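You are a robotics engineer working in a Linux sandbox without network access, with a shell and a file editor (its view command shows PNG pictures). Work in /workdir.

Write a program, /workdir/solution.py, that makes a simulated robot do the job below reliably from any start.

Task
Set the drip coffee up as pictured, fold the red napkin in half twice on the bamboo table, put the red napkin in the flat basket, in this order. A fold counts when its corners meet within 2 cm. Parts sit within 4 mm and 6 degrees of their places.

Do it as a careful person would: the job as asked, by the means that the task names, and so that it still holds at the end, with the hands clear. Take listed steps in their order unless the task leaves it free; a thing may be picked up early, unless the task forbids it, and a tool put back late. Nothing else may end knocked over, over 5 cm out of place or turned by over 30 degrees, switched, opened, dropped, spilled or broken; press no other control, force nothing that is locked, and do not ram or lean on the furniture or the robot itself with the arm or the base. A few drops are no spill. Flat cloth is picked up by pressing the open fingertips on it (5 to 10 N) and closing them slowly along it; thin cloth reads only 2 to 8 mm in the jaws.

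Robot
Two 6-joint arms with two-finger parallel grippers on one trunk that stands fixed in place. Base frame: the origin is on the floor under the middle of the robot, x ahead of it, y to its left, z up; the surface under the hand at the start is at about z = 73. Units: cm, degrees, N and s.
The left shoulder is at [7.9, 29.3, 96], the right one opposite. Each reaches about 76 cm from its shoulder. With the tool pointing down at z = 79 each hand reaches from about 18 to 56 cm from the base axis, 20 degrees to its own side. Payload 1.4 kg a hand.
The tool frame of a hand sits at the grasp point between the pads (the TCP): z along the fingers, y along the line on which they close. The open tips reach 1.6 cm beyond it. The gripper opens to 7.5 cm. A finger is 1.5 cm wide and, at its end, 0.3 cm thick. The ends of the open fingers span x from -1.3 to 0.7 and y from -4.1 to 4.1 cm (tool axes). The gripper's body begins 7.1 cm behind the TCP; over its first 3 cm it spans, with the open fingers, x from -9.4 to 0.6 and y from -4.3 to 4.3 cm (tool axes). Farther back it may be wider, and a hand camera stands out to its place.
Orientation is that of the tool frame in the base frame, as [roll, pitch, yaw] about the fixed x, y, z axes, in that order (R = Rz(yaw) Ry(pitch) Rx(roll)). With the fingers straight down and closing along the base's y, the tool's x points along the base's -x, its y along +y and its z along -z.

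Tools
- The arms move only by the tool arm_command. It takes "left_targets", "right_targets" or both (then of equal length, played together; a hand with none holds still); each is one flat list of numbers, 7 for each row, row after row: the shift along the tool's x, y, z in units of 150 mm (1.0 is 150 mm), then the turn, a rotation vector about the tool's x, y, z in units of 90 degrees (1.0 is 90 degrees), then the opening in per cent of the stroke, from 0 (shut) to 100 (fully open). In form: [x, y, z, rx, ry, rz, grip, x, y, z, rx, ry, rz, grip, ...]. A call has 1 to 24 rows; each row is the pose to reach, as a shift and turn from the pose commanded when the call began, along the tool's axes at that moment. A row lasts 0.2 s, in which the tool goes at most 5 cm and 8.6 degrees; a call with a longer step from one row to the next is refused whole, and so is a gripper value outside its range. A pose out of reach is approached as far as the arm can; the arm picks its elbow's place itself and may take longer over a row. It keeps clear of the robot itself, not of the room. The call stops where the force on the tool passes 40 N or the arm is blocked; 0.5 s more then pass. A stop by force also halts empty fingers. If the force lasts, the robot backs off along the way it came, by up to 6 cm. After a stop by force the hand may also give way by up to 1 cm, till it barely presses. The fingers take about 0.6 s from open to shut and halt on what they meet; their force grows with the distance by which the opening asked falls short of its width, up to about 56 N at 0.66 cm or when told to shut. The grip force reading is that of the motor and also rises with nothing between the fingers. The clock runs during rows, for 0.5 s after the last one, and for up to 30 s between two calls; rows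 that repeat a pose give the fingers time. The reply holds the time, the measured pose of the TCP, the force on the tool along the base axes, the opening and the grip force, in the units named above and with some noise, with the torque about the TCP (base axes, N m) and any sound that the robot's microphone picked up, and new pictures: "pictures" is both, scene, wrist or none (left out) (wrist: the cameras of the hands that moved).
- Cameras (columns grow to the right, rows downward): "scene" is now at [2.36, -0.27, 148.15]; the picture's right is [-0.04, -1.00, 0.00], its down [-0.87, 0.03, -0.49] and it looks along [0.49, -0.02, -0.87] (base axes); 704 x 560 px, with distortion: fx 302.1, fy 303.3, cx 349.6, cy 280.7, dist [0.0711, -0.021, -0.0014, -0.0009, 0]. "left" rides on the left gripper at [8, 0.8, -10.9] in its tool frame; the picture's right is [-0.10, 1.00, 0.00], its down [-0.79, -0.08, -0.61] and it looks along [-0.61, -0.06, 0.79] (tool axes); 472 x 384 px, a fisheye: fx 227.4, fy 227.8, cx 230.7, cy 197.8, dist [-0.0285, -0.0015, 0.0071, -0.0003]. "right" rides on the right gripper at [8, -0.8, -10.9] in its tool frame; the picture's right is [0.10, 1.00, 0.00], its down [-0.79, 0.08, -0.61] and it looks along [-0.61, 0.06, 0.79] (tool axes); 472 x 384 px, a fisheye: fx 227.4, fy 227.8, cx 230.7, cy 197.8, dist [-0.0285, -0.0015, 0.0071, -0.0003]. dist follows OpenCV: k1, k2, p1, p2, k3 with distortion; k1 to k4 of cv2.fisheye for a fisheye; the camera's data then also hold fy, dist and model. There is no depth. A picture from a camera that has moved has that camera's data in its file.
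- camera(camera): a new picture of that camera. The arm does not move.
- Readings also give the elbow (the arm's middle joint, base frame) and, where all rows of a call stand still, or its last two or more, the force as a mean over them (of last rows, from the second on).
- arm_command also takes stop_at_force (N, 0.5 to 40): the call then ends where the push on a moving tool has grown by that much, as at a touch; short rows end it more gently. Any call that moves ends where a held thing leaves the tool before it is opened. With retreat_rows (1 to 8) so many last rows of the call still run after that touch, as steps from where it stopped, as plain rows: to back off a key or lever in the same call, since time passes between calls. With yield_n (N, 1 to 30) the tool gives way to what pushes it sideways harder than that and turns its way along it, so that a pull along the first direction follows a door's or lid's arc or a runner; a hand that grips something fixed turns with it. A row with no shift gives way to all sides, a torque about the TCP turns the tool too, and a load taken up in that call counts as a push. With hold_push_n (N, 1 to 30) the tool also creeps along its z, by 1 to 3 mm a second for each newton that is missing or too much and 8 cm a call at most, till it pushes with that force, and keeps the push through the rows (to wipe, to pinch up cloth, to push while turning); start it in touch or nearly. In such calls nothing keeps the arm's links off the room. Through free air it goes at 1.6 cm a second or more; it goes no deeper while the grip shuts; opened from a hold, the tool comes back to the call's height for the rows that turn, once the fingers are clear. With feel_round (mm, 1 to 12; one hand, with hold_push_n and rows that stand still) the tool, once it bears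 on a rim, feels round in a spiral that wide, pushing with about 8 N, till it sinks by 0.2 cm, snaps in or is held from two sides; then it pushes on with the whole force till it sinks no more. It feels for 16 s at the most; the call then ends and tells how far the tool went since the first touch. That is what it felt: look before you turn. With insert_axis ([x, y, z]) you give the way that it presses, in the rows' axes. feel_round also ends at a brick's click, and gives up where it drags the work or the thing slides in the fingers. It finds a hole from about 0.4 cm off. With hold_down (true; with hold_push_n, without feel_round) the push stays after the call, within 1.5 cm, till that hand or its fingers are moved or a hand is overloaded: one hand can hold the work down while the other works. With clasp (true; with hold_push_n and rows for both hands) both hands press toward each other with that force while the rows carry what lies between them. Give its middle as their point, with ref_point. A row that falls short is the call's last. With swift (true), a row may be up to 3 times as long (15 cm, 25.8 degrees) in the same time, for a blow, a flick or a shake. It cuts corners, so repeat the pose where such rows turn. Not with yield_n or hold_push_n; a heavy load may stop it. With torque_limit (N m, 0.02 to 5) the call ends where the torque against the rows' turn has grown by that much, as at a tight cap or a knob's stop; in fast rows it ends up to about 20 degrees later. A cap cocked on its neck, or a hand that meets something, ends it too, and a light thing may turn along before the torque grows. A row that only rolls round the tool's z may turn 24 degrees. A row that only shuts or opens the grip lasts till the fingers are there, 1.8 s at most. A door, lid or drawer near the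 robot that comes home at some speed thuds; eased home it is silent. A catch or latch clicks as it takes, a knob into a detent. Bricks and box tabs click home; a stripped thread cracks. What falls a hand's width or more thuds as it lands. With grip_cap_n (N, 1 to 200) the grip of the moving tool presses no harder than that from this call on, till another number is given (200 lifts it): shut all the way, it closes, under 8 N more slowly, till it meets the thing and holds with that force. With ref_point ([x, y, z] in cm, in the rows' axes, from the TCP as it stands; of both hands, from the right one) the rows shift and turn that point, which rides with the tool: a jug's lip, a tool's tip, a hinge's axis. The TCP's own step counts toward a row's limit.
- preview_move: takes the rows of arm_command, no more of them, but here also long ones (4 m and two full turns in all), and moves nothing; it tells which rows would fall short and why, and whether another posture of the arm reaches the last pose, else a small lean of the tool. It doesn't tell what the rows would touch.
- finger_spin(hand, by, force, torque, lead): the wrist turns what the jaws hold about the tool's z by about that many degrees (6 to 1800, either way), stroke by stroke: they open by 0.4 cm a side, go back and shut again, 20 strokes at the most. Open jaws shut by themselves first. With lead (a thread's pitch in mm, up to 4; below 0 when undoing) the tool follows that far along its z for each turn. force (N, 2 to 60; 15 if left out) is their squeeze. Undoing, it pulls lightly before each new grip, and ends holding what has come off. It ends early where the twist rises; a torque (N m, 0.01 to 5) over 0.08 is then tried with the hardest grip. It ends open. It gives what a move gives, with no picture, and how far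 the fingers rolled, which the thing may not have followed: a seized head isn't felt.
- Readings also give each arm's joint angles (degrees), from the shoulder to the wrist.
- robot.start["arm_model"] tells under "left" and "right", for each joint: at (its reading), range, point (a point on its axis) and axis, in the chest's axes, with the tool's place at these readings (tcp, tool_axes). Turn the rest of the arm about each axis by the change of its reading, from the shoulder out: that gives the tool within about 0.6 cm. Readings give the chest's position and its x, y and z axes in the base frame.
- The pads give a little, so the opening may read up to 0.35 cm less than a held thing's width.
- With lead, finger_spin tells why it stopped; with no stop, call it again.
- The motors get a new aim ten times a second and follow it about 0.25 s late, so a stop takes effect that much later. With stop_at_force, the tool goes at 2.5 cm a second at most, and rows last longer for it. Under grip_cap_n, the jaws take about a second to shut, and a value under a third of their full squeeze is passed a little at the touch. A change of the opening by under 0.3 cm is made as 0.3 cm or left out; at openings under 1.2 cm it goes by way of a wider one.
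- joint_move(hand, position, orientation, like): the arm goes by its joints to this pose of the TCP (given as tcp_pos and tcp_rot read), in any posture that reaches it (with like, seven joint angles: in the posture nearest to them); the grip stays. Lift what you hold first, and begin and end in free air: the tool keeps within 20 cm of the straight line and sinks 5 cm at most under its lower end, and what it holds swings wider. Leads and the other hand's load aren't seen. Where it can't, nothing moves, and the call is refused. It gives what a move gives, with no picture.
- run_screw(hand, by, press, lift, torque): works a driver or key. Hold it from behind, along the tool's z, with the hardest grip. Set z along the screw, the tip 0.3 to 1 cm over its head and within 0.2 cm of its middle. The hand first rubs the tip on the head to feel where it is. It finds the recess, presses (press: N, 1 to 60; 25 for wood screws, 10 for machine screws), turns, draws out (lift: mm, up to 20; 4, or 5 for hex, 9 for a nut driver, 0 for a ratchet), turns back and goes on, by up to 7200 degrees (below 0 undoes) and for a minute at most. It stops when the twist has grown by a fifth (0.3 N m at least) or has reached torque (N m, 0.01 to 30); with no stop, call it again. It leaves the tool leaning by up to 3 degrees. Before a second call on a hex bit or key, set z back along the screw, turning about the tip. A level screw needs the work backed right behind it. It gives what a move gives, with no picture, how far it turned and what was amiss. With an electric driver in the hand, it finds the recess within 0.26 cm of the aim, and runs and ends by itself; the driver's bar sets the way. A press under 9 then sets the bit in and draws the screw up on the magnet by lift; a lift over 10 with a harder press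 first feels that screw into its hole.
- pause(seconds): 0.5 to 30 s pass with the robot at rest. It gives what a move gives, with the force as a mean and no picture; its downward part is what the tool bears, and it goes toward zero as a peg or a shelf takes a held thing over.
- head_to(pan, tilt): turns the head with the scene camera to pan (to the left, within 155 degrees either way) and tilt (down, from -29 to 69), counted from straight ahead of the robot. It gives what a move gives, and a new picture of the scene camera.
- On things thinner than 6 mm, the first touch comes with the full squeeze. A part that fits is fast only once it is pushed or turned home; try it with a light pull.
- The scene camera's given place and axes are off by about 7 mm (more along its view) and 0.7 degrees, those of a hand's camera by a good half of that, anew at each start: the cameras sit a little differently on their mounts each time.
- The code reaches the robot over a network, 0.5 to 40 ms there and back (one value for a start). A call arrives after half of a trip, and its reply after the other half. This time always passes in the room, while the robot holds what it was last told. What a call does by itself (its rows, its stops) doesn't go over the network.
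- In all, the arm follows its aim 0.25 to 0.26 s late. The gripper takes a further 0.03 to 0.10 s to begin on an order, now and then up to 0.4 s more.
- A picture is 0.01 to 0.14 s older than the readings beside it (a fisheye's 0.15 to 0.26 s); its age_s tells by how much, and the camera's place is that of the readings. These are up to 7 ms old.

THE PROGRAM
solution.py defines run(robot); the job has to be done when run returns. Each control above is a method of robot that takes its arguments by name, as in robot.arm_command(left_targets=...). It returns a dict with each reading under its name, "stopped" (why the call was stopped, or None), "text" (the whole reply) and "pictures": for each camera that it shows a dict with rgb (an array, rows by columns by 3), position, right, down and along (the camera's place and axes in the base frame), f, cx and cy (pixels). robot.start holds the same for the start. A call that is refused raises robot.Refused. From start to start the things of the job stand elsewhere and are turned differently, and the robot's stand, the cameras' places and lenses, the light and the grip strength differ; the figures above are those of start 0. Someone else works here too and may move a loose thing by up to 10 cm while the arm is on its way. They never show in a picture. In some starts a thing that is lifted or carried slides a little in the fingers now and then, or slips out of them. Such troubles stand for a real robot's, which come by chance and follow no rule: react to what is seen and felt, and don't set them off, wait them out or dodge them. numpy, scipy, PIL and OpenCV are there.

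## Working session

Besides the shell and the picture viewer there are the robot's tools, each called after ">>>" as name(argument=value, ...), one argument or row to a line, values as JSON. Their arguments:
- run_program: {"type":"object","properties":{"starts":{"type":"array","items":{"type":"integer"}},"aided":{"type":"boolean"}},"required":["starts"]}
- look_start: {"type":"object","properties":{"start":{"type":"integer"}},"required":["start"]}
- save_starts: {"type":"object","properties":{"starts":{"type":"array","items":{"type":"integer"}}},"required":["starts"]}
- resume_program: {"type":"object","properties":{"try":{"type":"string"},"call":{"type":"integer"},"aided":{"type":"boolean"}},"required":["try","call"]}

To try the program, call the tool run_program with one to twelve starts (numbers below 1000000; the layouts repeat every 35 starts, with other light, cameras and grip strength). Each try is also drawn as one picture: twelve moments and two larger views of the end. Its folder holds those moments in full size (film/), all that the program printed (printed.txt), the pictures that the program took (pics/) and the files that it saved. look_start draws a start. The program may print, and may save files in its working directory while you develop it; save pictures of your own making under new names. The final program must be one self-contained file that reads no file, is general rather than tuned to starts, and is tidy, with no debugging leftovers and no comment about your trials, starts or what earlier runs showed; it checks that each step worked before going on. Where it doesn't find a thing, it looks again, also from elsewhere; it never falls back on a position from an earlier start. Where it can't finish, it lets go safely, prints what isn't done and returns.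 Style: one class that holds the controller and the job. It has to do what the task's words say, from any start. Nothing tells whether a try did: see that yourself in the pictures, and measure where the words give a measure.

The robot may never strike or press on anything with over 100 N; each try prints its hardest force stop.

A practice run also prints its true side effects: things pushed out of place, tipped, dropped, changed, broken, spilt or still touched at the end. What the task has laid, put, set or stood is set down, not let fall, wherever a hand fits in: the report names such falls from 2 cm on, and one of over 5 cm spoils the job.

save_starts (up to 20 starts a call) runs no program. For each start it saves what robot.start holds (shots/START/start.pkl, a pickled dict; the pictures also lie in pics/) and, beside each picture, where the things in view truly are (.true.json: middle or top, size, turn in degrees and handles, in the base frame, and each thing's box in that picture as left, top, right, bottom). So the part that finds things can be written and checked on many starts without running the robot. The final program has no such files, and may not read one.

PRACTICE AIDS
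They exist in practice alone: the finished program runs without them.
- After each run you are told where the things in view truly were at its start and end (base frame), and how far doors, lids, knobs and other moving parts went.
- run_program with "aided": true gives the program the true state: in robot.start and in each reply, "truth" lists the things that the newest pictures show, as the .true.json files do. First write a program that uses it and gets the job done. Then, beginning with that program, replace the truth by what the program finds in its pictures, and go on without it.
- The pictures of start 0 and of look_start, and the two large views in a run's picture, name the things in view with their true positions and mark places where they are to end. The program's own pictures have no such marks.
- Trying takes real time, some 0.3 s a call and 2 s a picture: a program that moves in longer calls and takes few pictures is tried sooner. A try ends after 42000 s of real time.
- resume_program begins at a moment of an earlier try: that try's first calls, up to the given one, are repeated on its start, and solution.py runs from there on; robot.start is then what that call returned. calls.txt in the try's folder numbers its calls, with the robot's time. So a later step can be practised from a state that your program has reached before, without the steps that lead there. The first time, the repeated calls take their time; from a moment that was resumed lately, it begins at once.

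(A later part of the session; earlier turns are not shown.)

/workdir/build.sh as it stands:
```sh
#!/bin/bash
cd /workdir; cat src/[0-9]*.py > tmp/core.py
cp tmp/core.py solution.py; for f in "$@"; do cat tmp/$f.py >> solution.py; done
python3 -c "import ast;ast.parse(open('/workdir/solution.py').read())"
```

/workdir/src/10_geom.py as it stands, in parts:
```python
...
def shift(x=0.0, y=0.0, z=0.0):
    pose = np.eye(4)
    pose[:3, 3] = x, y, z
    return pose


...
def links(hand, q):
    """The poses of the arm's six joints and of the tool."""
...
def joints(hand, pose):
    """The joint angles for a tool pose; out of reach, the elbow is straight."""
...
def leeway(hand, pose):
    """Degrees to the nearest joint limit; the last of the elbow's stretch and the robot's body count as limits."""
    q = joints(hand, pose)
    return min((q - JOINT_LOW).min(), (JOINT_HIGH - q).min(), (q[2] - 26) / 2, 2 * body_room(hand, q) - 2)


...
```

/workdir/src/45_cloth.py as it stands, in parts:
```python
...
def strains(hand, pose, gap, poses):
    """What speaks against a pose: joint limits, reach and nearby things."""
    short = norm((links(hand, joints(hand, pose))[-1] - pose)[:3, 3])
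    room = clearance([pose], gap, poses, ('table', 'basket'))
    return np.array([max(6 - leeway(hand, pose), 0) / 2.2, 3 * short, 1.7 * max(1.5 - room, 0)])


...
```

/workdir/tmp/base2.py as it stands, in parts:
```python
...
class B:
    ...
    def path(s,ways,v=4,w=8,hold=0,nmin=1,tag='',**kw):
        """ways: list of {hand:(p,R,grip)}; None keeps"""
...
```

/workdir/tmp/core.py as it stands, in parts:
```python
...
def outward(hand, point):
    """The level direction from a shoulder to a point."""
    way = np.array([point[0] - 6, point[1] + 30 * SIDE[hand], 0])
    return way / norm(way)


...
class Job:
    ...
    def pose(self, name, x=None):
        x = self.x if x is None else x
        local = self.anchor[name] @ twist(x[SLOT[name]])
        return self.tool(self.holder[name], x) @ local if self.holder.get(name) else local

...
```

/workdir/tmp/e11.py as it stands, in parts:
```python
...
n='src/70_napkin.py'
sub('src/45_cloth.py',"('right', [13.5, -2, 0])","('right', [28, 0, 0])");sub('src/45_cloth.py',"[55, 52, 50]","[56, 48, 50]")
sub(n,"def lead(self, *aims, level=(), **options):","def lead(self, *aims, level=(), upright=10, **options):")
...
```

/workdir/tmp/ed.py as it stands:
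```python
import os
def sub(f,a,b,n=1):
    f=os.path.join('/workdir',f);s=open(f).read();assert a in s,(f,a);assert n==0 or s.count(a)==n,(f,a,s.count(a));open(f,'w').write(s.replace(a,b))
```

```bash
cd /workdir && cat src/20_shapes.py src/35_search.py tmp/mock.py tmp/dbg.py
```

```text
# ---------------------------------------------------------------- what the things look like

# How an edge shows: its kind, the weights of brightness, blueness and redness, and its half width.
STEP, RIDGE, CONTRAST, LEANING = range(4)
DARK = (STEP, 1.0, 0, 0, 0.06)
STEEL = (LEANING, 0.5, -1.6, 0.6, 0.08)
GLASS = (STEP, 0, -2.5, 2.5, 0.1)
GLASS_RIM = (RIDGE, 0.3, 1.5, -1.5, 0.25)
GREEN = (LEANING, 0.5, -0.5, 3.0, 0.14)
GREEN_RIM = (RIDGE, 0.3, 0, -2.5, 0.28)
WHITE_RIM = (RIDGE, 0.8, 0.4, 0, 0.25)
SKYLINE = (CONTRAST, 0.8, 0.5, 0.5, 0.08)
GROOVE = (RIDGE, -2.5, 0, 0, 0.3)
WICKER = (STEP, 1.3, 0, 0, 0.15)
ANY = (CONTRAST, 0.8, 1.0, 1.0, 0.08)
PINK = (STEP, 0, -1.5, -1.05, 0.15)
# The slopes of the line of sight between which an edge shows, where they aren't the usual ones.
SLOPES = {GREEN_RIM: (0.2, 1), SKYLINE: (-0.05, 0.2)}

# The rings on the server, as x, y and inner radius in its own frame.
SEATS = {'tumbler': (-3.69, 0.0, 2.55), 'pot': (4.81, 3.6, 2.0), 'tea': (4.81, -3.6, 1.63)}
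BOARD, RING_TOP, RING_WALL = 1.2, 1.9, 0.44

# Level edges: look, the half that shows (1 near, -1 far, 0 both), radius, height, and, where they
# aren't zero, the middle and half the straight lengths. Each thing's origin is under its middle.
RINGS = {
    'server': [(DARK, 1, 2.03, 0.0, 0, 0, 6.43, 4.69), (DARK, -1, 2.05, 1.03, 0, 0, 6.4, 4.73)]
    + [(GROOVE, 1, r + RING_WALL, 1.44, x, y) for x, y, r in SEATS.values()]
    + [(GROOVE, -1, r, 1.54, x, y) for x, y, r in SEATS.values()],
    'basket': [(WICKER, 1, 1.7, 0.16, 0, 0, 8.23, 8.23), (WICKER, -1, 1.45, 2.15, 0, 0, 8.3, 8.3)],
    'phin': [(DARK, 0, 2.44, 6.05), (STEEL, 0, 3.68, 0.81)],
    'tea': [(WHITE_RIM, 0, 2.24, 4.13), (ANY, 1, 1.64, 0.05)],
    'pot': [(GREEN_RIM, 0, 1.94, 4.48), (SKYLINE, -1, 2.0, 4.6), (GREEN, 1, 1.8, -0.05)],
    'lid': [(STEEL, 0, 2.9, 0.73), (DARK, -1, 0.74, 2.91), (DARK, 1, 0.74, 1.65)],
    'press': [(STEEL, 0, 2.29, 0.27)],
    'tumbler': [(GLASS_RIM, 0, 2.64, 7.7), (GLASS, 0, 2.17, 0.73), (GLASS, 1, 2.46, 0.07)],
}
# Side walls: look, then radius and height at the bottom and at the top.
WALLS = {
    'phin': [(ANY, 2.72, 1.4, 2.72, 5.2)],
    'tea': [(ANY, 2.08, 2.2, 2.32, 3.7)],
    'pot': [(GREEN, 1.89, 0.5, 2.02, 4.0)],
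    'lid': [(DARK, 0.74, 1.7, 0.74, 2.9)],
    'press': [(ANY, 0.61, 2.8, 0.61, 3.9)],
    'tumbler': [(GLASS, 2.52, 1.0, 2.78, 7.3)],
}
# The open napkin's corners, counter-clockwise from the near left, and how far the hem after each bows out.
CORNERS = np.array([[-15.44, 15.12, 0.15], [-14.91, -15.12, 0.15], [15.45, -15.12, 0.15], [14.9, 15.12, 0.15]])
BOWS = [[-0.39, -0.83, -1.17, -1.25, -1.12, -1.0, -0.96, -1.0, -0.94, -0.69, -0.31],
        [-0.11, -0.21, -0.12, 0.11, 0.39, 0.61, 0.63, 0.46, 0.2, 0.1, 0.02],
        [-0.03, -0.07, -0.04, 0.2, 0.57, 0.75, 0.7, 0.42, 0.15, 0.06, 0.06],
        [-0.36, -0.68, -0.84, -0.82, -0.64, -0.54, -0.47, -0.5, -0.55, -0.44, -0.24]]
# Rings of known colour: radius, height, brightness, and blueness and redness beyond the table's.
COLOURS = {
    'server': [(2.0, 1.0, 0.4, -0.05, 0.15), (5.5, 1.0, 0.4, -0.03, 0.13)],
    'basket': [(3.0, 0.4, 0.72, -0.05, 0.02), (6.0, 0.4, 0.72, -0.05, 0.02)],
    'phin': [(0.7, 6.0, 0.19, 0.29, -0.06), (1.6, 6.0, 0.19, 0.29, -0.06)],
    'tea': [(0.9, 3.3, 0.73, -0.3, -0.03), (1.4, 3.3, 0.73, -0.22, -0.03)],
    'pot': [(0.8, 3.8, 1.13, 0.23, -0.12), (1.94, 4.4, 0.92, 0.19, -0.14)],
    'lid': [(0.1, 2.5, 0.25, 0.34, -0.13), (2.1, 0.9, 0.7, 0.32, -0.12)],
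    'press': [(0.1, 2.0, 0.68, 0.3, -0.11), (1.5, 0.3, 0.7, 0.33, -0.13)],
    'tumbler': [(1.2, 0.8, 0.87, 0.11, -0.07), (1.5, 3.5, 0.9, 0.11, -0.08)],
}
# The room that each part takes, as cylinders: radius, bottom and top.
BODIES = {
    'tumbler': [(2.8, 0, 7.8)],
    'phin': [(2.7, 0, 6.1), (3.7, 0.5, 0.8)],
    'press': [(2.25, 0, 0.2), (0.25, 0, 2.7), (0.6, 2.7, 4.0)],
    'lid': [(2.9, 0, 0.7), (1.8, 0, 1.2), (0.7, 0, 3.1)],
    'pot': [(2.08, 0, 4.6)],
    'tea': [(1.55, 0, 1.5), (2.05, 1.5, 3.0), (2.33, 3.0, 4.2)],
}
HEIGHTS = {name: max(top for _, _, top in body) for name, body in BODIES.items()}
# A finger's outer edge on the camera's side and its inner edge on the far side, from the pad outward.
FINGER_BACK = np.array([[0.49, 0.33, 1.27], [0.5, 0.5, 0.37], [0.51, 0.64, -0.63], [0.52, 0.91, -1.63],
                        [0.54, 1.34, -2.63], [0.55, 1.74, -3.63], [0.56, 2.15, -4.63]])
FINGER_FACE = np.array([[-0.46, -0.02, 1.37], [-1.59, 0.02, 0.47], [-2.68, 0.08, -0.73], [-3.66, 0.14, -1.93],
                        [-4.7, 0.2, -3.13]])


def table_tint(picture):
    planes = picture['planes'][picture['clear'] > 0]
    wood = planes[(planes[:, 0] > 0.8) & (planes[:, 1] < -0.15) & (planes[:, 1] > -0.5)]
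    return np.median(wood, axis=0) * [0, 1, 1] if len(wood) > 500 else np.array([0, -0.33, 0.12])


def likeness(picture, pose, name, offsets):
    """How well a thing's colours match, from 0 to 1, for each of many offsets in the camera's frame."""
    angles = np.arange(6) * np.pi / 3
    spots = np.array([[r * np.cos(a), r * np.sin(a), *rest] for r, *rest in COLOURS[name] for a in angles])
    seen = sample(picture['planes'], project(picture, carry(pose, spots[:, :3]) + offsets[:, None]))
    miss = (seen - picture['tint'] - spots[:, 3:]) / [0.17, 0.13 if name == 'tea' else 0.06, 0.04]
    return np.exp(-(miss ** 2).sum(-1) / 4).mean(1)


def search_table(picture, camera, name):
    """Likely poses of a thing that stands anywhere on the table, the best match first."""
    step = 0.4 if name in BODIES else 0.8
    yaws = {'server': range(0, 180, 9), 'basket': range(0, 90, 9)}.get(name, [0])
    tile = np.array(list(itertools.product(np.arange(-6, 6, step), np.arange(-6, 6, step), [0])))
    seen, finds = invert(camera), []
    for x, y in itertools.product(range(24, 80, 12), range(-60, 42, 12)):
        colour = likeness(picture, seen @ shift(x, y, TABLE), name, tile @ seen[:3, :3].T)
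        grid, colour = tile[colour > 0.2], colour[colour > 0.2]
        for yaw in yaws if len(grid) else []:
            pose = shift(x, y, TABLE) @ turn(2, yaw)
            edges = unhidden_edges(name, {name: pose}, camera[:3, 3])
            edges = edges if name in BODIES else edges[edges[:, 9] == STEP]
            score = colour * match(picture, seen @ pose, edges, grid @ seen[:3, :3].T, 3.5 * step)
            for _ in range(2):
                best = np.argmax(score)
                finds.append((score[best], shift(*grid[best]) @ pose))
                score[norm(grid - grid[best], axis=1) < 3] = -1
    poses = []
    for score, pose in sorted(finds, key=lambda find: -find[0])[:200]:
        if score > 0.05 and all(norm(pose[:3, 3] - other[:3, 3]) > 2.5 for other in poses):
            poses.append(pose)
    return poses[:4] + [pose @ turn(2, 180) for pose in poses[:4] if name == 'server']


def find_on_table(picture, camera, name):
    """The search's poses, fitted and scored, the best first."""
    def edges_at(pose):
        return unhidden_edges(name, {name: camera @ pose}, camera[:3, 3])

    finds, none = [], np.zeros((1, 3))
    for pose in search_table(picture, camera, name):
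        pose = fit_edges(picture, invert(camera) @ pose, np.diag([0.4, 0.4, 0.05, 0.3, 0.3, 4]) ** 2, edges_at)[0]
        score = match(picture, pose, edges_at(pose), none) * likeness(picture, pose, name, none)
        finds.append((score[0], camera @ pose))
    return sorted(finds, key=lambda find: -find[0])


# The spots of the table at which pictures are read for cloth and for the table's edge.
PITCH = 0.2
GRID = np.dstack(np.meshgrid(np.arange(12, 85, PITCH), np.arange(-68, 58, PITCH), TABLE + 0.2, indexing='ij'))


def from_above(picture, camera):
    """The picture's planes at the grid's spots, with colours beyond the table's, and where they can be seen."""
    pixels = project(picture, carry(invert(camera), GRID))
    return sample(picture['planes'], pixels) - picture['tint'], sample(picture['clear'], pixels) > 0.9


def cloth_spots(picture, camera):
    """The spots that the largest patch of red and white check covers."""
    planes, clear = from_above(picture, camera)
    light, blue, red = np.moveaxis(planes, 2, 0)
    pink = (blue + 0.7 * red > 0.135) & (light + 1.5 * red > 0.35) & clear
    check = cv2.blur((pink & (red > 0.08)).astype(np.float32), (11, 11)) > 0.2
    mask = pink & (cv2.dilate(check.astype(np.uint8), np.ones((13, 13), np.uint8)) > 0)
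    count, labels = cv2.connectedComponents(mask.astype(np.uint8))
    return GRID[labels == 1 + np.argmax(np.bincount(labels[mask] - 1, minlength=1))] if count > 1 else GRID[:0, 0]


def cloth_corners(spots, yaw):
    """The corners of a patch, counter-clockwise from the near left as seen along yaw, and its frame."""
    (x, y), _, angle = cv2.minAreaRect(spots[:, :2].astype(np.float32))
    frame = shift(x, y, TABLE) @ turn(2, yaw + (angle - yaw + 45) % 90 - 45)
    return spots[np.argmax(carry(invert(frame), spots)[:, :2] @ np.sign(CORNERS[:, :2]).T, axis=0)], frame


def table_edge(picture, camera, y):
    """How far ahead the table begins near y."""
    light = np.median(from_above(picture, camera)[0][:, abs(GRID[0, :, 1] - y) < 22, 0], axis=1)[:150]
    return GRID[3 + np.argmax((light[6:] - light[:-6]) * light[6:] ** 2), 0, 0]
# kinematic dry run of the napkin steps on layouts: worst joint leeway, hand-hand room, clearance
import sys,traceback
from plan2 import *
import core,re
src=open('/workdir/tmp/x2.py').read();V=eval(re.search(r'^V=(.*)$',src,re.M)[1]);core.V=V
def rpy(T):
    R=T[:3,:3];return [np.degrees(np.arctan2(R[2,1],R[2,2])),np.degrees(-np.arcsin(R[2,0])),np.degrees(np.arctan2(R[1,0],R[0,0]))]
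class Fake:
    Refused=KeyError
    def __init__(s,P):
        s.P=P;s.T={h:tool_pose([22,-41*SIDE[h],100],-20*SIDE[h]) for h in SIDE};s.g={h:7.5 for h in SIDE};s.t=0;s.w={};s.start=s.rep();s.n=0
    def rep(s):
        r={'stopped':None,'text':'','clock':s.t,'pictures':{h:dict(position=[0,0,0],right=[1,0,0],down=[0,1,0],along=[0,0,1]) for h in (*SIDE,'scene')}}
        for h in SIDE: r.update({h+'_tcp_pos':s.T[h][:3,3],h+'_tcp_rot':rpy(s.T[h]),h+'_finger_gap':max(s.g[h],.2),h+'_joint angles':[0]*7,h+'_force':[0,0,0],h+'_moment':[0,0,0]})
        return r
    def arm_command(s,left_targets=None,right_targets=None,**o):
        R={h:np.reshape(t,(-1,7)) for h,t in (('left',left_targets),('right',right_targets)) if t};T0=dict(s.T);s.n+=1
        w='>'.join(f.name for f in traceback.extract_stack() if f.name in Job.__dict__ and f.name not in('play','glide','go'))
        for i in range(len(next(iter(R.values())))):
            s.t+=.2
            for h,r in R.items():
                T=T0[h]@twist(r[i,:6]*np.repeat([15,90],3));d=untwist(invert(s.T[h])@T)
                if 'hold_push_n' not in o: assert norm(d[:3])<5 and norm(d[3:])<8.6,(w,d)
                if 'hold_push_n' in o: T=T@shift(z=max(carry(T,TIPS)[2]-73.1,0)/-T[2,2])
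                s.T[h]=T;s.g[h]=r[i,6]*.075
                m=s.w.setdefault(w.split('>')[0],{})
                for k,v in ((h[0]+'lee',leeway(h,T)),(h[0]+'clr',clearance([T],s.g[h],s.P,('table','basket'))),('room',room_between(s.T))):
                    if v<m.get(k,(99,))[0]: m[k]=(v,w.split('>',1)[-1])
        return s.rep()
    def joint_move(s,**k): return s.rep()
    def head_to(s,**k): return s.rep()
class M(Job):
    def observe(s,*a): return set(FOUND)
    def spot_corner(s,h,f,*a): return np.zeros(3)
    def lever(s,*a): return 0
    def find_napkin(s,yaw=0):
        F=s.last[0];s.k=getattr(s,'k',0)+1;B=carry(F,[7,15,0])[0]-max(V['far'],s.edge+18)
        C=carry(F,[[0,15,0],[0,-15,0],[15,-15,0],[15,15,0]] if s.k==1 else [[0,15-B,0],[0,-B,0],[15,-B,0],[15,15-B,0]])
        if 0:
            x,y,_=C.mean(0);C=carry(flat_frame([max(min(x,s.pose('server')[0,3]-19),s.edge+11),min(y,7)],-5),CORNERS/2)
        s.corners=cloth_corners(C,yaw)[0]
    def find_open_napkin(s): s.put('napkin',flat_frame(s.corners.mean(0),0),[0]*6);s.last=strip_site(s.poses(),s.edge,s.corners[:,1].max()),0
    def pressed(s,f,*a): pass
    def open_toward(s,hands,*a): s.note_=getattr(s,'note_','')+' '+str([s.tilts[h].round() for h in hands]).replace(' ','').replace('.','');Job.open_toward(s,hands,*a)
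def dry(k,steps=('first_fold','second_fold','stow'),v=False):
    P,C,edge=world(k);f=Fake(P);j=M(f);j.x[:]=0;j.corners=C;j.edge=edge
    for n in FOUND: j.put(n,P[n],[0]*6)
    j.fixtures['card']=P['card'];out=''
    for st in steps:
        try: getattr(j,st)()
        except Exception: traceback.print_exc();break
        out+=' | '+st[:3]+' '+' '.join('%s %.1f %s'%(k,*x) for k,x in f.w[st].items() if x[0]<(2 if 'lee' in k else .3))
        if v and st[0]=='f': out+=' at %s th%.0f'%(j.last[0][:2,3],heading(j.last[0][:2,1]))
    print(k,'t%.0f n%d'%(f.t,f.n),out,j.note_.replace('array',''),flush=True)
if __name__=='__main__':
    for a in sys.argv[1:]:
        if '=' in a: exec('V[%r]=%s'%tuple(a.split('=',1)))
        else: dry(int(a),v=True)


# ======== DEBUG WRAPPER (development only)
import pickle, time, sys, traceback, copy
np.set_printoptions(precision=2, suppress=True, linewidth=220)
NM = {'server': 'coffee server', 'basket': 'flat basket', 'phin': 'phin cup', 'tea': 'small tea cup', 'pot': 'milk pot', 'lid': 'phin lid', 'press': 'phin press', 'tumbler': 'small tumbler'}
_fit = fit_edges
SHARES = []
def fit_edges(*a):
    r = _fit(*a); SHARES.append(r[1]); return r
class Dbg(Job):
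    def __init__(s, robot):
        s.f = open('out.txt', 'w'); s.pk = open('log.pkl', 'wb'); s.truth = {}; s.n = 0; s.nobs = 0; s.t0 = time.time()
        Job.__init__(s, robot); s.take_truth(robot.start)
    def P(s, *a): print(*a, file=s.f, flush=True)
    def take_truth(s, r):
        for t in r.get('truth') or []: s.truth[t['name']] = t
    def where(s): return '>'.join(f.name for f in traceback.extract_stack() if f.name in Job.__dict__ and f.name not in ('run', 'note', 'play', 'glide', 'attempt', 'place', 'step', 'observe', 'go'))[-40:]
    def state(s): return copy.deepcopy({k: v for k, v in s.__dict__.items() if k not in ('robot', 'f', 'pk', 'pictures', 'reading')} | {'reading': {k: v for k, v in s.reading.items() if k not in ('pictures', 'text')}})
    def note(s, r):
        s.n += 1; s.take_truth(r); Job.note(s, r)
    def play(s, rows, look=False, **o):
        try: return Job.play(s, rows, look, **o)
        finally: s.report(rows)
    def report(s, rows):
        r = s.reading
        for h in rows:
            s.P('#%d t%.0f w%.0f' % (s.n, r['clock'], time.time() - s.t0), s.where(), h[0], len(rows[h]), s.tool(h)[:3, 3], 'lag', (s.read(h) - s.aim[h])[:3, 3], 'F', r[h + '_force'], 'gap', r[h + '_finger_gap'], r[h + '_finger_force'], (r['stopped'] or ''.join(str(v) for k, v in r.items() if 'out of reach' in k))[:90])
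    def see(s, c, name):
        k = len(SHARES); r = Job.see(s, c, name)
        if SHARES[k:]: s.line += ' %s%s%s' % (name[:3], {True: ':', False: '!', None: '?'}[r], '/'.join('%d' % (100 * v) for v in SHARES[k:]))
        return r
    def observe(s, c, p):
        pickle.dump(dict(i=s.nobs, n=s.n, where=s.where(), cam=c, pic={k: v for k, v in p.items() if k != 'rgb'}, png=cv2.imencode('.png', p['rgb'])[1], state=s.state()), s.pk); s.pk.flush()
        s.line = ''; r = Job.observe(s, c, p); extra = ''
        for name in STACKING:
            if name in s.anchor and name not in s.placed and all(n in s.anchor for n in supports(name)):
                d = s.pose(name)[:3, 3] - seat(name, s.poses())[:3, 3]; extra = ' | %s off %s tilt %.1f' % (name, d, s.off_seat(name)[2])
                sup = STACKING[name][0]
                if NM[name] in s.truth and NM[sup] in s.truth:
                    def mid(n): return carry(s.pose(n), [0, 0, {'server': .95}.get(n) or max(b[2] for b in BODIES[n]) / 2])
                    extra += ' ERR %s ttilt %s' % (mid(name) - mid(sup) - np.subtract(s.truth[NM[name]]['centre'], s.truth[NM[sup]]['centre']), s.truth[NM[name]].get('tilt'))
                break
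        s.P('  obs%d' % s.nobs, c[0], s.line, extra); s.nobs += 1
        return r
def run(robot):
    j = Dbg(robot); import builtins
    def pr(*a, **k):
        if 'file' not in k: j.P('>>', *a)
        else: builtins.print(*a, **k)
    globals()['print'] = pr
    try: j.run()
    except Exception:
        j.P(traceback.format_exc()); print(traceback.format_exc()[-100:])
    j.P('END', j.n, time.process_time())
```

```bash
cd /workdir && python3 - <<'E'
import sys;sys.path.insert(0,'tmp')
from ed import sub
sub('src/45_cloth.py',"return np.array([max(6 - leeway(hand, pose), 0) / 2.2, 3 * short, 1.7 * max(1.5 - room, 0)])","return np.array([max(6 - leeway(hand, pose), 0) / 2.2 + 3 * short, 1.7 * max(1.5 - room, 0)])")
E
./build.sh dbg vars x2 && cd tmp && time python3 mock.py 0 6 7 9 18 22 29 2>&1 | cut -c1-330
```

```text
0 t167 n83  | fir rlee -0.8 open_toward>open_toward at [43. 24.] th10 | sec  | sto   [([-12,35,0]),([24,15,0])] [([0,30,0])] [([0,22,0])] [([-0,10,0])]
6 t164 n83  | fir  at [43. 10.] th10 | sec  | sto   [([-9,25,0]),([7,11,0])] [([0,30,0])] [([0,22,0])] [([-0,10,0])]
7 t163 n83  | fir llee 1.0 pinch>press rlee 0.1 pinch>press at [41. 10.] th10 | sec  | sto   [([-3,20,0]),([1,5,0])] [([-4,31,-4])] [([-0,22,0])] [([-0,10,0])]
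9 t165 n84  | fir  at [53. 13.] th10 | sec  | sto   [([-24,39,0]),([10,35,0])] [([0,30,0])] [([0,22,0])] [([-1,20,0])]
18 t165 n82  | fir rlee -6.1 pinch>rise at [53. 19.] th10 | sec rlee -3.9 open_toward>open_toward | sto   [([-18,38,0]),([20,36,0])] [([0,30,-0])] [([-0,22,0])] [([-0,10,0])]
22 t166 n82  | fir rlee -0.6 pinch>rise at [53. 21.] th10 | sec rlee -4.9 open_toward>open_toward | sto   [([-18,38,-0]),([26,35,0])] [([-0,30,-2])] [([0,22,0])] [([0,10,0])]
29 t164 n84  | fir llee -0.7 pinch>press rlee -0.2 pinch>press at [41. 12.] th10 | sec rclr -0.8 retire>lead | sto   [([-3,20,-0]),([-1,3,0])] [([-9,33,-5])] [([-0,22,0])] [([-0,10,0])]
real	0m49.669s
user	0m52.469s
sys	0m0.073s
```

```bash
cd /workdir && python3 - <<'E'
import sys;sys.path.insert(0,'tmp')
from ed import sub
sub('src/45_cloth.py',"""    short = norm((links(hand, joints(hand, pose))[-1] - pose)[:3, 3])
""","""    farther = shift(*2.5 * outward(hand, pose[:3, 3])) @ pose
    short = norm((links(hand, joints(hand, farther))[-1] - farther)[:3, 3])
""")
sub('src/45_cloth.py',"+ 3 * short,","+ 2 * short,")
E
./build.sh dbg vars x2 && cd tmp && (python3 mock.py $(seq 0 17) > m1.txt 2>&1 & python3 mock.py $(seq 18 34) > m2.txt 2>&1; wait); cat m1.txt m2.txt | cut -c1-260
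```

```text
0 t168 n83  | fir  at [43. 24.] th10 | sec  | sto   [([-12,32,0]),([28,18,0])] [([0,30,0])] [([0,22,0])] [([-0,10,0])]
1 t164 n83  | fir  at [48. 15.] th10 | sec  | sto   [([-9,31,0]),([3,24,0])] [([0,30,0])] [([0,22,0])] [([-0,10,0])]
2 t166 n82  | fir  at [48. 24.] th10 | sec  | sto   [([-9,32,0]),([21,29,0])] [([0,30,0])] [([0,22,0])] [([-0,10,0])]
3 t163 n82  | fir  at [48. 15.] th10 | sec  | sto   [([-9,31,0]),([3,24,0])] [([0,30,0])] [([0,22,0])] [([-0,16,0])]
4 t165 n82  | fir  at [48. 23.] th10 | sec  | sto   [([-11,32,0]),([20,28,0])] [([0,30,0])] [([0,22,0])] [([-0,10,0])]
5 t164 n82  | fir  at [53. 13.] th10 | sec  | sto   [([-21,42,0]),([11,35,0])] [([0,30,0])] [([0,22,0])] [([-0,18,-0])]
6 t163 n83  | fir  at [43. 10.] th10 | sec  | sto   [([-10,25,0]),([5,11,0])] [([0,30,0])] [([0,22,0])] [([-0,10,0])]
7 t164 n83  | fir llee 1.0 pinch>press rlee 0.1 pinch>press at [41. 10.] th10 | sec  | sto   [([-6,19,0]),([-7,4,0])] [([-4,31,-4])] [([-0,22,0])] [([-0,10,0])]
8 t164 n83  | fir  at [41. 13.] th10 | sec rclr -0.8 retire>lead | sto   [([-2,21,0]),([2,5,0])] [([-9,33,-5])] [([0,22,0])] [([-0,10,0])]
9 t165 n84  | fir  at [53. 13.] th10 | sec  | sto   [([-21,42,0]),([11,36,0])] [([0,30,0])] [([0,22,0])] [([-2,23,0])]
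10 t165 n82  | fir  at [48. 23.] th10 | sec  | sto   [([-11,32,0]),([20,28,0])] [([0,30,0])] [([0,22,0])] [([-0,10,0])]
11 t166 n83  | fir  at [43. 22.] th10 | sec  | sto   [([-11,32,0]),([15,15,0])] [([0,30,0])] [([0,22,0])] [([-0,10,0])]
12 t163 n83  | fir  at [48. 15.] th10 | sec  | sto   [([-9,31,0]),([3,24,0])] [([0,30,0])] [([0,22,0])] [([-0,10,0])]
13 t167 n83  | fir  at [48. 25.] th10 | sec  | sto   [([-13,32,0]),([23,30,0])] [([0,30,-2])] [([0,22,0])] [([-0,10,0])]
14 t163 n82  | fir  at [48. 15.] th10 | sec  | sto   [([-9,31,0]),([3,24,0])] [([0,30,0])] [([0,22,0])] [([-0,10,0])]
15 t166 n82  | fir  at [48. 25.] th10 | sec  | sto   [([-13,32,0]),([22,30,0])] [([0,30,-2])] [([0,22,0])] [([-0,16,-0])]
16 t164 n83  | fir  at [53. 13.] th10 | sec  | sto   [([-21,42,0]),([11,35,0])] [([0,30,0])] [([0,22,0])] [([-4,26,0])]
17 t163 n83  | fir  at [53. 13.] th10 | sec  | sto   [([-21,42,0]),([11,35,0])] [([0,30,0])] [([0,22,0])] [([-0,14,-0])]
18 t165 n82  | fir  at [53. 19.] th10 | sec  | sto   [([-17,39,0]),([15,35,0])] [([-0,30,-3])] [([-0,22,0])] [([-0,10,0])]
19 t164 n82  | fir  at [43. 14.] th10 | sec  | sto   [([-8,26,0]),([8,11,0])] [([0,30,0])] [([0,22,0])] [([-0,10,0])]
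20 t165 n83  | fir  at [43. 20.] th10 | sec  | sto   [([-12,28,0]),([15,11,0])] [([0,30,0])] [([0,22,0])] [([-0,10,0])]
21 t163 n82  | fir  at [48. 15.] th10 | sec  | sto   [([-9,31,0]),([3,24,0])] [([0,30,0])] [([0,22,0])] [([-0,10,0])]
22 t166 n82  | fir  at [53. 21.] th10 | sec  | sto   [([-18,38,0]),([17,35,0])] [([-1,30,-5])] [([-0,22,0])] [([-0,13,0])]
23 t164 n83  | fir  at [48. 15.] th10 | sec  | sto   [([-9,31,0]),([3,24,0])] [([0,30,0])] [([0,22,0])] [([-1,17,-0])]
24 t163 n83  | fir  at [53. 13.] th10 | sec  | sto   [([-21,42,-0]),([11,35,0])] [([0,30,0])] [([0,22,0])] [([-4,29,0])]
25 t165 n83  | fir  at [53. 19.] th10 | sec  | sto   [([-18,38,0]),([15,35,0])] [([-0,30,-3])] [([-0,22,0])] [([-0,13,-0])]
26 t162 n82  | fir  at [43. 11.] th10 | sec  | sto   [([-9,25,0]),([9,11,0])] [([0,30,0])] [([0,22,0])] [([-0,10,0])]
27 t164 n83  | fir  at [53. 13.] th10 | sec  | sto   [([-21,42,0]),([11,35,0])] [([0,30,0])] [([0,22,0])] [([-1,22,-0])]
28 t168 n82  | fir  at [48. 27.] th10 | sec  | sto   [([-13,33,0]),([26,31,0])] [([-1,30,-5])] [([-0,22,0])] [([-1,26,0])]
29 t164 n84  | fir llee -0.7 pinch>press rlee -0.2 pinch>press at [41. 12.] th10 | sec rclr -0.8 retire>lead | sto   [([-6,19,0]),([-9,4,0])] [([-9,33,-5])] [([-0,22,0])] [([-0,10,0])]
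30 t163 n82  | fir  at [53. 14.] th10 | sec  | sto   [([-21,41,-0]),([9,36,0])] [([0,30,0])] [([0,22,0])] [([-0,14,-0])]
31 t164 n82  | fir  at [53. 13.] th10 | sec  | sto   [([-21,42,0]),([11,35,0])] [([0,30,0])] [([0,22,0])] [([-0,15,0])]
32 t163 n82  | fir  at [48. 16.] th10 | sec  | sto   [([-15,30,0]),([8,23,0])] [([0,30,0])] [([0,22,0])] [([-0,10,0])]
33 t163 n83  | fir  at [43. 10.] th10 | sec  | sto   [([-10,25,0]),([5,11,0])] [([0,30,0])] [([0,22,0])] [([-0,10,0])]
34 t163 n82  | fir  at [48. 16.] th10 | sec  | sto   [([-15,30,0]),([8,23,0])] [([0,30,0])] [([0,22,0])] [([-0,10,0])]
```

```bash
cd /workdir/tmp && cat sm.py f2.py && python3 sm.py 035 2>&1 | cut -c1-200
```

```text
# sm.py RUN [tags]: per start, offsets (along, out, z) in the packet's own frame: 0-3, 1-2, 2-3
from rp import *
for d in sorted(glob.glob('/workdir/runs/'+sys.argv[1]+'*')):
    L=load(d.split('/')[-1]);o=open(d+'/out.txt').read();k=d.split('start')[-1];print(k,o.split('\n')[0][:90],o.split('\n')[-4][14:70] if 'Traceback' in o else '')
    S={}
    for e in L:
        t=e['state']['truth'].get('red napkin');w=e['where'].split('>')
        if not t or t['lies_open']>.9: continue
        if 'survey' in w and 'recover' not in w: S.setdefault({'sec':'F1','sto':'F2','sur':'END'}.get(w[0][:3],w[0][:3]),e)
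        elif w[0].startswith('second') and w[-1]=='smooth' and e['cam']=='left': S.setdefault('opn',e)
        elif w[0].startswith('second') and 'smooth' in w and w[-1]=='rise' and e['cam']=='left': S.setdefault('smo',e)
        elif w[0]=='stow' and w[-1]=='rise': S['pin']=e
    for tag,e in S.items():
        if len(sys.argv)>2 and tag not in sys.argv[2:]: continue
        t=e['state']['truth']['red napkin'];C=np.array(t['own_corners']);f=lambda v:'%4.1f,%4.1f,%4.1f'%tuple(v@R)
        a=heading(C[3]-C[2]) if tag=='F1' else heading((C[3]+C[0])/2-t['centre'])-45;R=turn(2,a)[:3,:3]
        print('   %-3s#%d a%3.0f 0-3 %s | 1-2 %s'%(tag,e['i'],a,f(C[0]-C[3]),f(C[1]-C[2])),'' if tag=='F1' else '| 2-3 %s MAX %.1f xy %.1f'%(f(C[2]-C[3]),norm(C[:,None]-C,axis=2).max(),norm(C[:,None,:2]-C[:,:2],axis=2).max()))
# f2.py cam tags runs : pictures of fold 2 by tag
from rp import *
cam=sys.argv[1];ims=[]
for run in sys.argv[3:]:
    L=[e for e in load(run.replace('_','_start')) if e['where'].startswith(sys.argv[2].split(':')[0]) and e['cam'][0]==cam]
    for i in sys.argv[2].split(':')[1].split(','):
        e=L[int(i)];im=pic(e)['rgb'][...,::-1][60:260,85:385][::-1,::-1].copy()
        cv2.putText(im,'%s:%d %s'%(run[4:],e['i'],e['where'].split('>')[-1][:6]),(3,14),0,.5,(0,0,0),2);ims.append(im)
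cv2.imwrite('/workdir/tmp/a.png',mont(ims,len(sys.argv[2].split(','))))
665 {} the pot does not go into its place
666 {'low2': 6.5, 'over2': -2.1} 
   F1 #165 a  5 0-3 -0.3,-0.9, 0.9 | 1-2  0.8,-1.5, 0.1 
   opn#192 a 11 0-3 -0.2, 0.0, 0.5 | 1-2  1.2,-0.3, 0.4 | 2-3 -3.8, 1.8, 1.6 MAX 4.5 xy 4.2
   smo#195 a 15 0-3 -0.2, 0.4, 0.0 | 1-2  0.7,-0.3, 0.2 | 2-3 -0.1, 1.9, 0.9 MAX 2.1 xy 1.9
   F2 #202 a 15 0-3 -0.3, 0.4, 0.0 | 1-2  0.5,-0.1, 0.2 | 2-3  0.0, 1.6, 0.9 MAX 1.9 xy 1.6
   pin#208 a 31 0-3  0.0, 0.4, 0.0 | 1-2  0.4, 0.0, 0.1 | 2-3  1.5,-0.3, 0.9 MAX 2.2 xy 1.9
   END#215 a  7 0-3  3.4,-4.9,-2.3 | 1-2 -0.1,-0.5, 0.0 | 2-3  4.9,-5.1,-1.7 MAX 7.6 xy 7.4
667 {'inset3': 6.5} the pot has been moved
668 {'low2': 6.5, 'over2': -2.1, 'inset3': 6.5} 
   F1 #149 a 11 0-3 -0.1,-0.1, 0.2 | 1-2  1.0, 0.0, 0.1 
   opn#176 a 17 0-3 -0.1, 0.7, 0.0 | 1-2  2.4,-0.3, 1.9 | 2-3 -9.7, 0.3, 0.8 MAX 9.8 xy 9.8
   smo#179 a 21 0-3 -0.3, 1.1, 0.0 | 1-2  1.7,-0.2,-0.3 | 2-3 -9.5, 0.5, 0.9 MAX 9.6 xy 9.6
   F2 #186 a 26 0-3 -0.3, 1.2, 0.0 | 1-2  1.7,-0.7,-0.3 | 2-3 -9.5, 0.8, 0.9 MAX 9.6 xy 9.5
   pin#192 a 34 0-3 -0.2, 1.2, 0.0 | 1-2  1.6,-0.7, 0.3 | 2-3 -9.0, 0.6, 0.9 MAX 9.0 xy 9.0
   END#199 a  9 0-3 -0.1, 1.2, 0.0 | 1-2  1.1,-1.8, 0.1 | 2-3 -8.2, 1.0, 1.0 MAX 8.4 xy 8.3
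671 {'low2': 6.5, 'over2': -2.1} 
   F1 #138 a  8 0-3  0.3,-1.2, 0.9 | 1-2  1.2,-0.9, 0.2 
   opn#165 a 13 0-3  0.3,-0.3, 0.3 | 1-2  0.7, 0.9, 0.1 | 2-3  2.0,-3.5, 0.4 MAX 4.1 xy 4.0
   smo#168 a 16 0-3  0.4,-0.2, 0.1 | 1-2  0.7, 0.7, 0.0 | 2-3  2.1,-3.4, 0.4 MAX 4.1 xy 4.0
   F2 #175 a 19 0-3  0.4, 0.1, 0.0 | 1-2  0.2,-0.1,-0.1 | 2-3  3.0,-1.4, 0.4 MAX 3.5 xy 3.5
   pin#181 a 26 0-3  0.4, 0.0, 0.0 | 1-2 -0.5, 1.5, 0.4 | 2-3  4.0,-4.3, 0.0 MAX 5.9 xy 5.9
   END#188 a  7 0-3  0.6, 0.5, 0.1 | 1-2 -0.1, 0.1, 0.0 | 2-3  3.8,-2.8, 0.0 MAX 4.7 xy 4.7
672 {'inset3': 6.5} 
   F1 #172 a  6 0-3 -1.6,-0.2, 0.2 | 1-2  0.3,-1.4, 0.1 
   opn#199 a 18 0-3 -1.3, 0.2, 0.1 | 1-2  7.1,-0.9, 3.3 | 2-3 -6.3, 1.2, 0.1 MAX 7.8 xy 7.1
   smo#202 a 17 0-3 -1.3, 0.3, 0.1 | 1-2  5.9,-1.1, 1.5 | 2-3 -4.1, 1.7, 0.1 MAX 6.2 xy 6.0
   F2 #209 a 18 0-3 -1.3, 0.3, 0.1 | 1-2  6.8,-1.8, 0.5 | 2-3 -4.6, 2.4, 0.1 MAX 7.0 xy 7.0
   pin#215 a 15 0-3 -0.7,-0.2, 0.1 | 1-2  6.0,-1.8, 0.2 | 2-3 -3.1, 1.6, 0.2 MAX 6.3 xy 6.3
   END#222 a  2 0-3 -0.6,-0.6, 0.1 | 1-2  4.7,-1.7, 0.7 | 2-3 -2.9, 1.7, 1.5 MAX 5.1 xy 5.0
674 {'low2': 6.5, 'over2': -2.1, 'inset3': 6.5} 
   F1 #111 a  9 0-3 -0.2,-4.2, 0.0 | 1-2  1.3,-2.0, 0.1 
   opn#138 a  5 0-3  0.9,-4.1, 0.0 | 1-2  1.7,-2.6, 0.1 | 2-3 -2.0, 1.3, 0.7 MAX 6.1 xy 6.1
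   smo#141 a  7 0-3  1.0,-4.1, 0.0 | 1-2  1.6,-2.4,-0.3 | 2-3 -1.7, 1.1, 0.5 MAX 5.8 xy 5.8
   F2 #148 a 11 0-3  0.9,-4.1, 0.0 | 1-2  1.6,-2.4,-0.3 | 2-3 -1.7, 1.2, 0.5 MAX 5.9 xy 5.8
   pin#154 a 15 0-3  1.1,-3.9, 0.0 | 1-2  1.0,-1.7,-0.1 | 2-3 -1.0, 0.6, 0.5 MAX 5.0 xy 5.0
   END#161 a-10 0-3  0.7,-2.9, 0.0 | 1-2  1.0,-1.6,-0.4 | 2-3 -1.0, 1.3, 0.8 MAX 4.7 xy 4.6
675 {} 
   F1 #147 a  9 0-3 -0.0,-1.0, 0.2 | 1-2  1.2,-1.7, 0.2 
   opn#174 a 15 0-3 -0.1,-0.1, 0.1 | 1-2  0.5,-0.9,-1.1 | 2-3 -1.8, 1.2, 1.5 MAX 2.6 xy 2.1
   smo#177 a 15 0-3 -0.1,-0.1, 0.1 | 1-2  0.3,-0.8,-0.4 | 2-3 -1.5, 1.1, 0.6 MAX 1.9 xy 1.8
   F2 #184 a 23 0-3 -0.2, 0.1, 0.0 | 1-2  0.3,-0.8,-0.4 | 2-3 -1.6, 1.3, 0.6 MAX 2.2 xy 2.1
   pin#190 a 25 0-3  0.5,-0.4, 0.0 | 1-2 -0.1,-0.3,-0.4 | 2-3 -0.3,-0.2, 0.8 MAX 1.1 xy 0.9
   END#197 a -1 0-3  0.9,-1.0, 0.0 | 1-2 -0.2,-0.5,-0.5 | 2-3  0.2,-0.5, 0.7 MAX 1.3 xy 1.3
```

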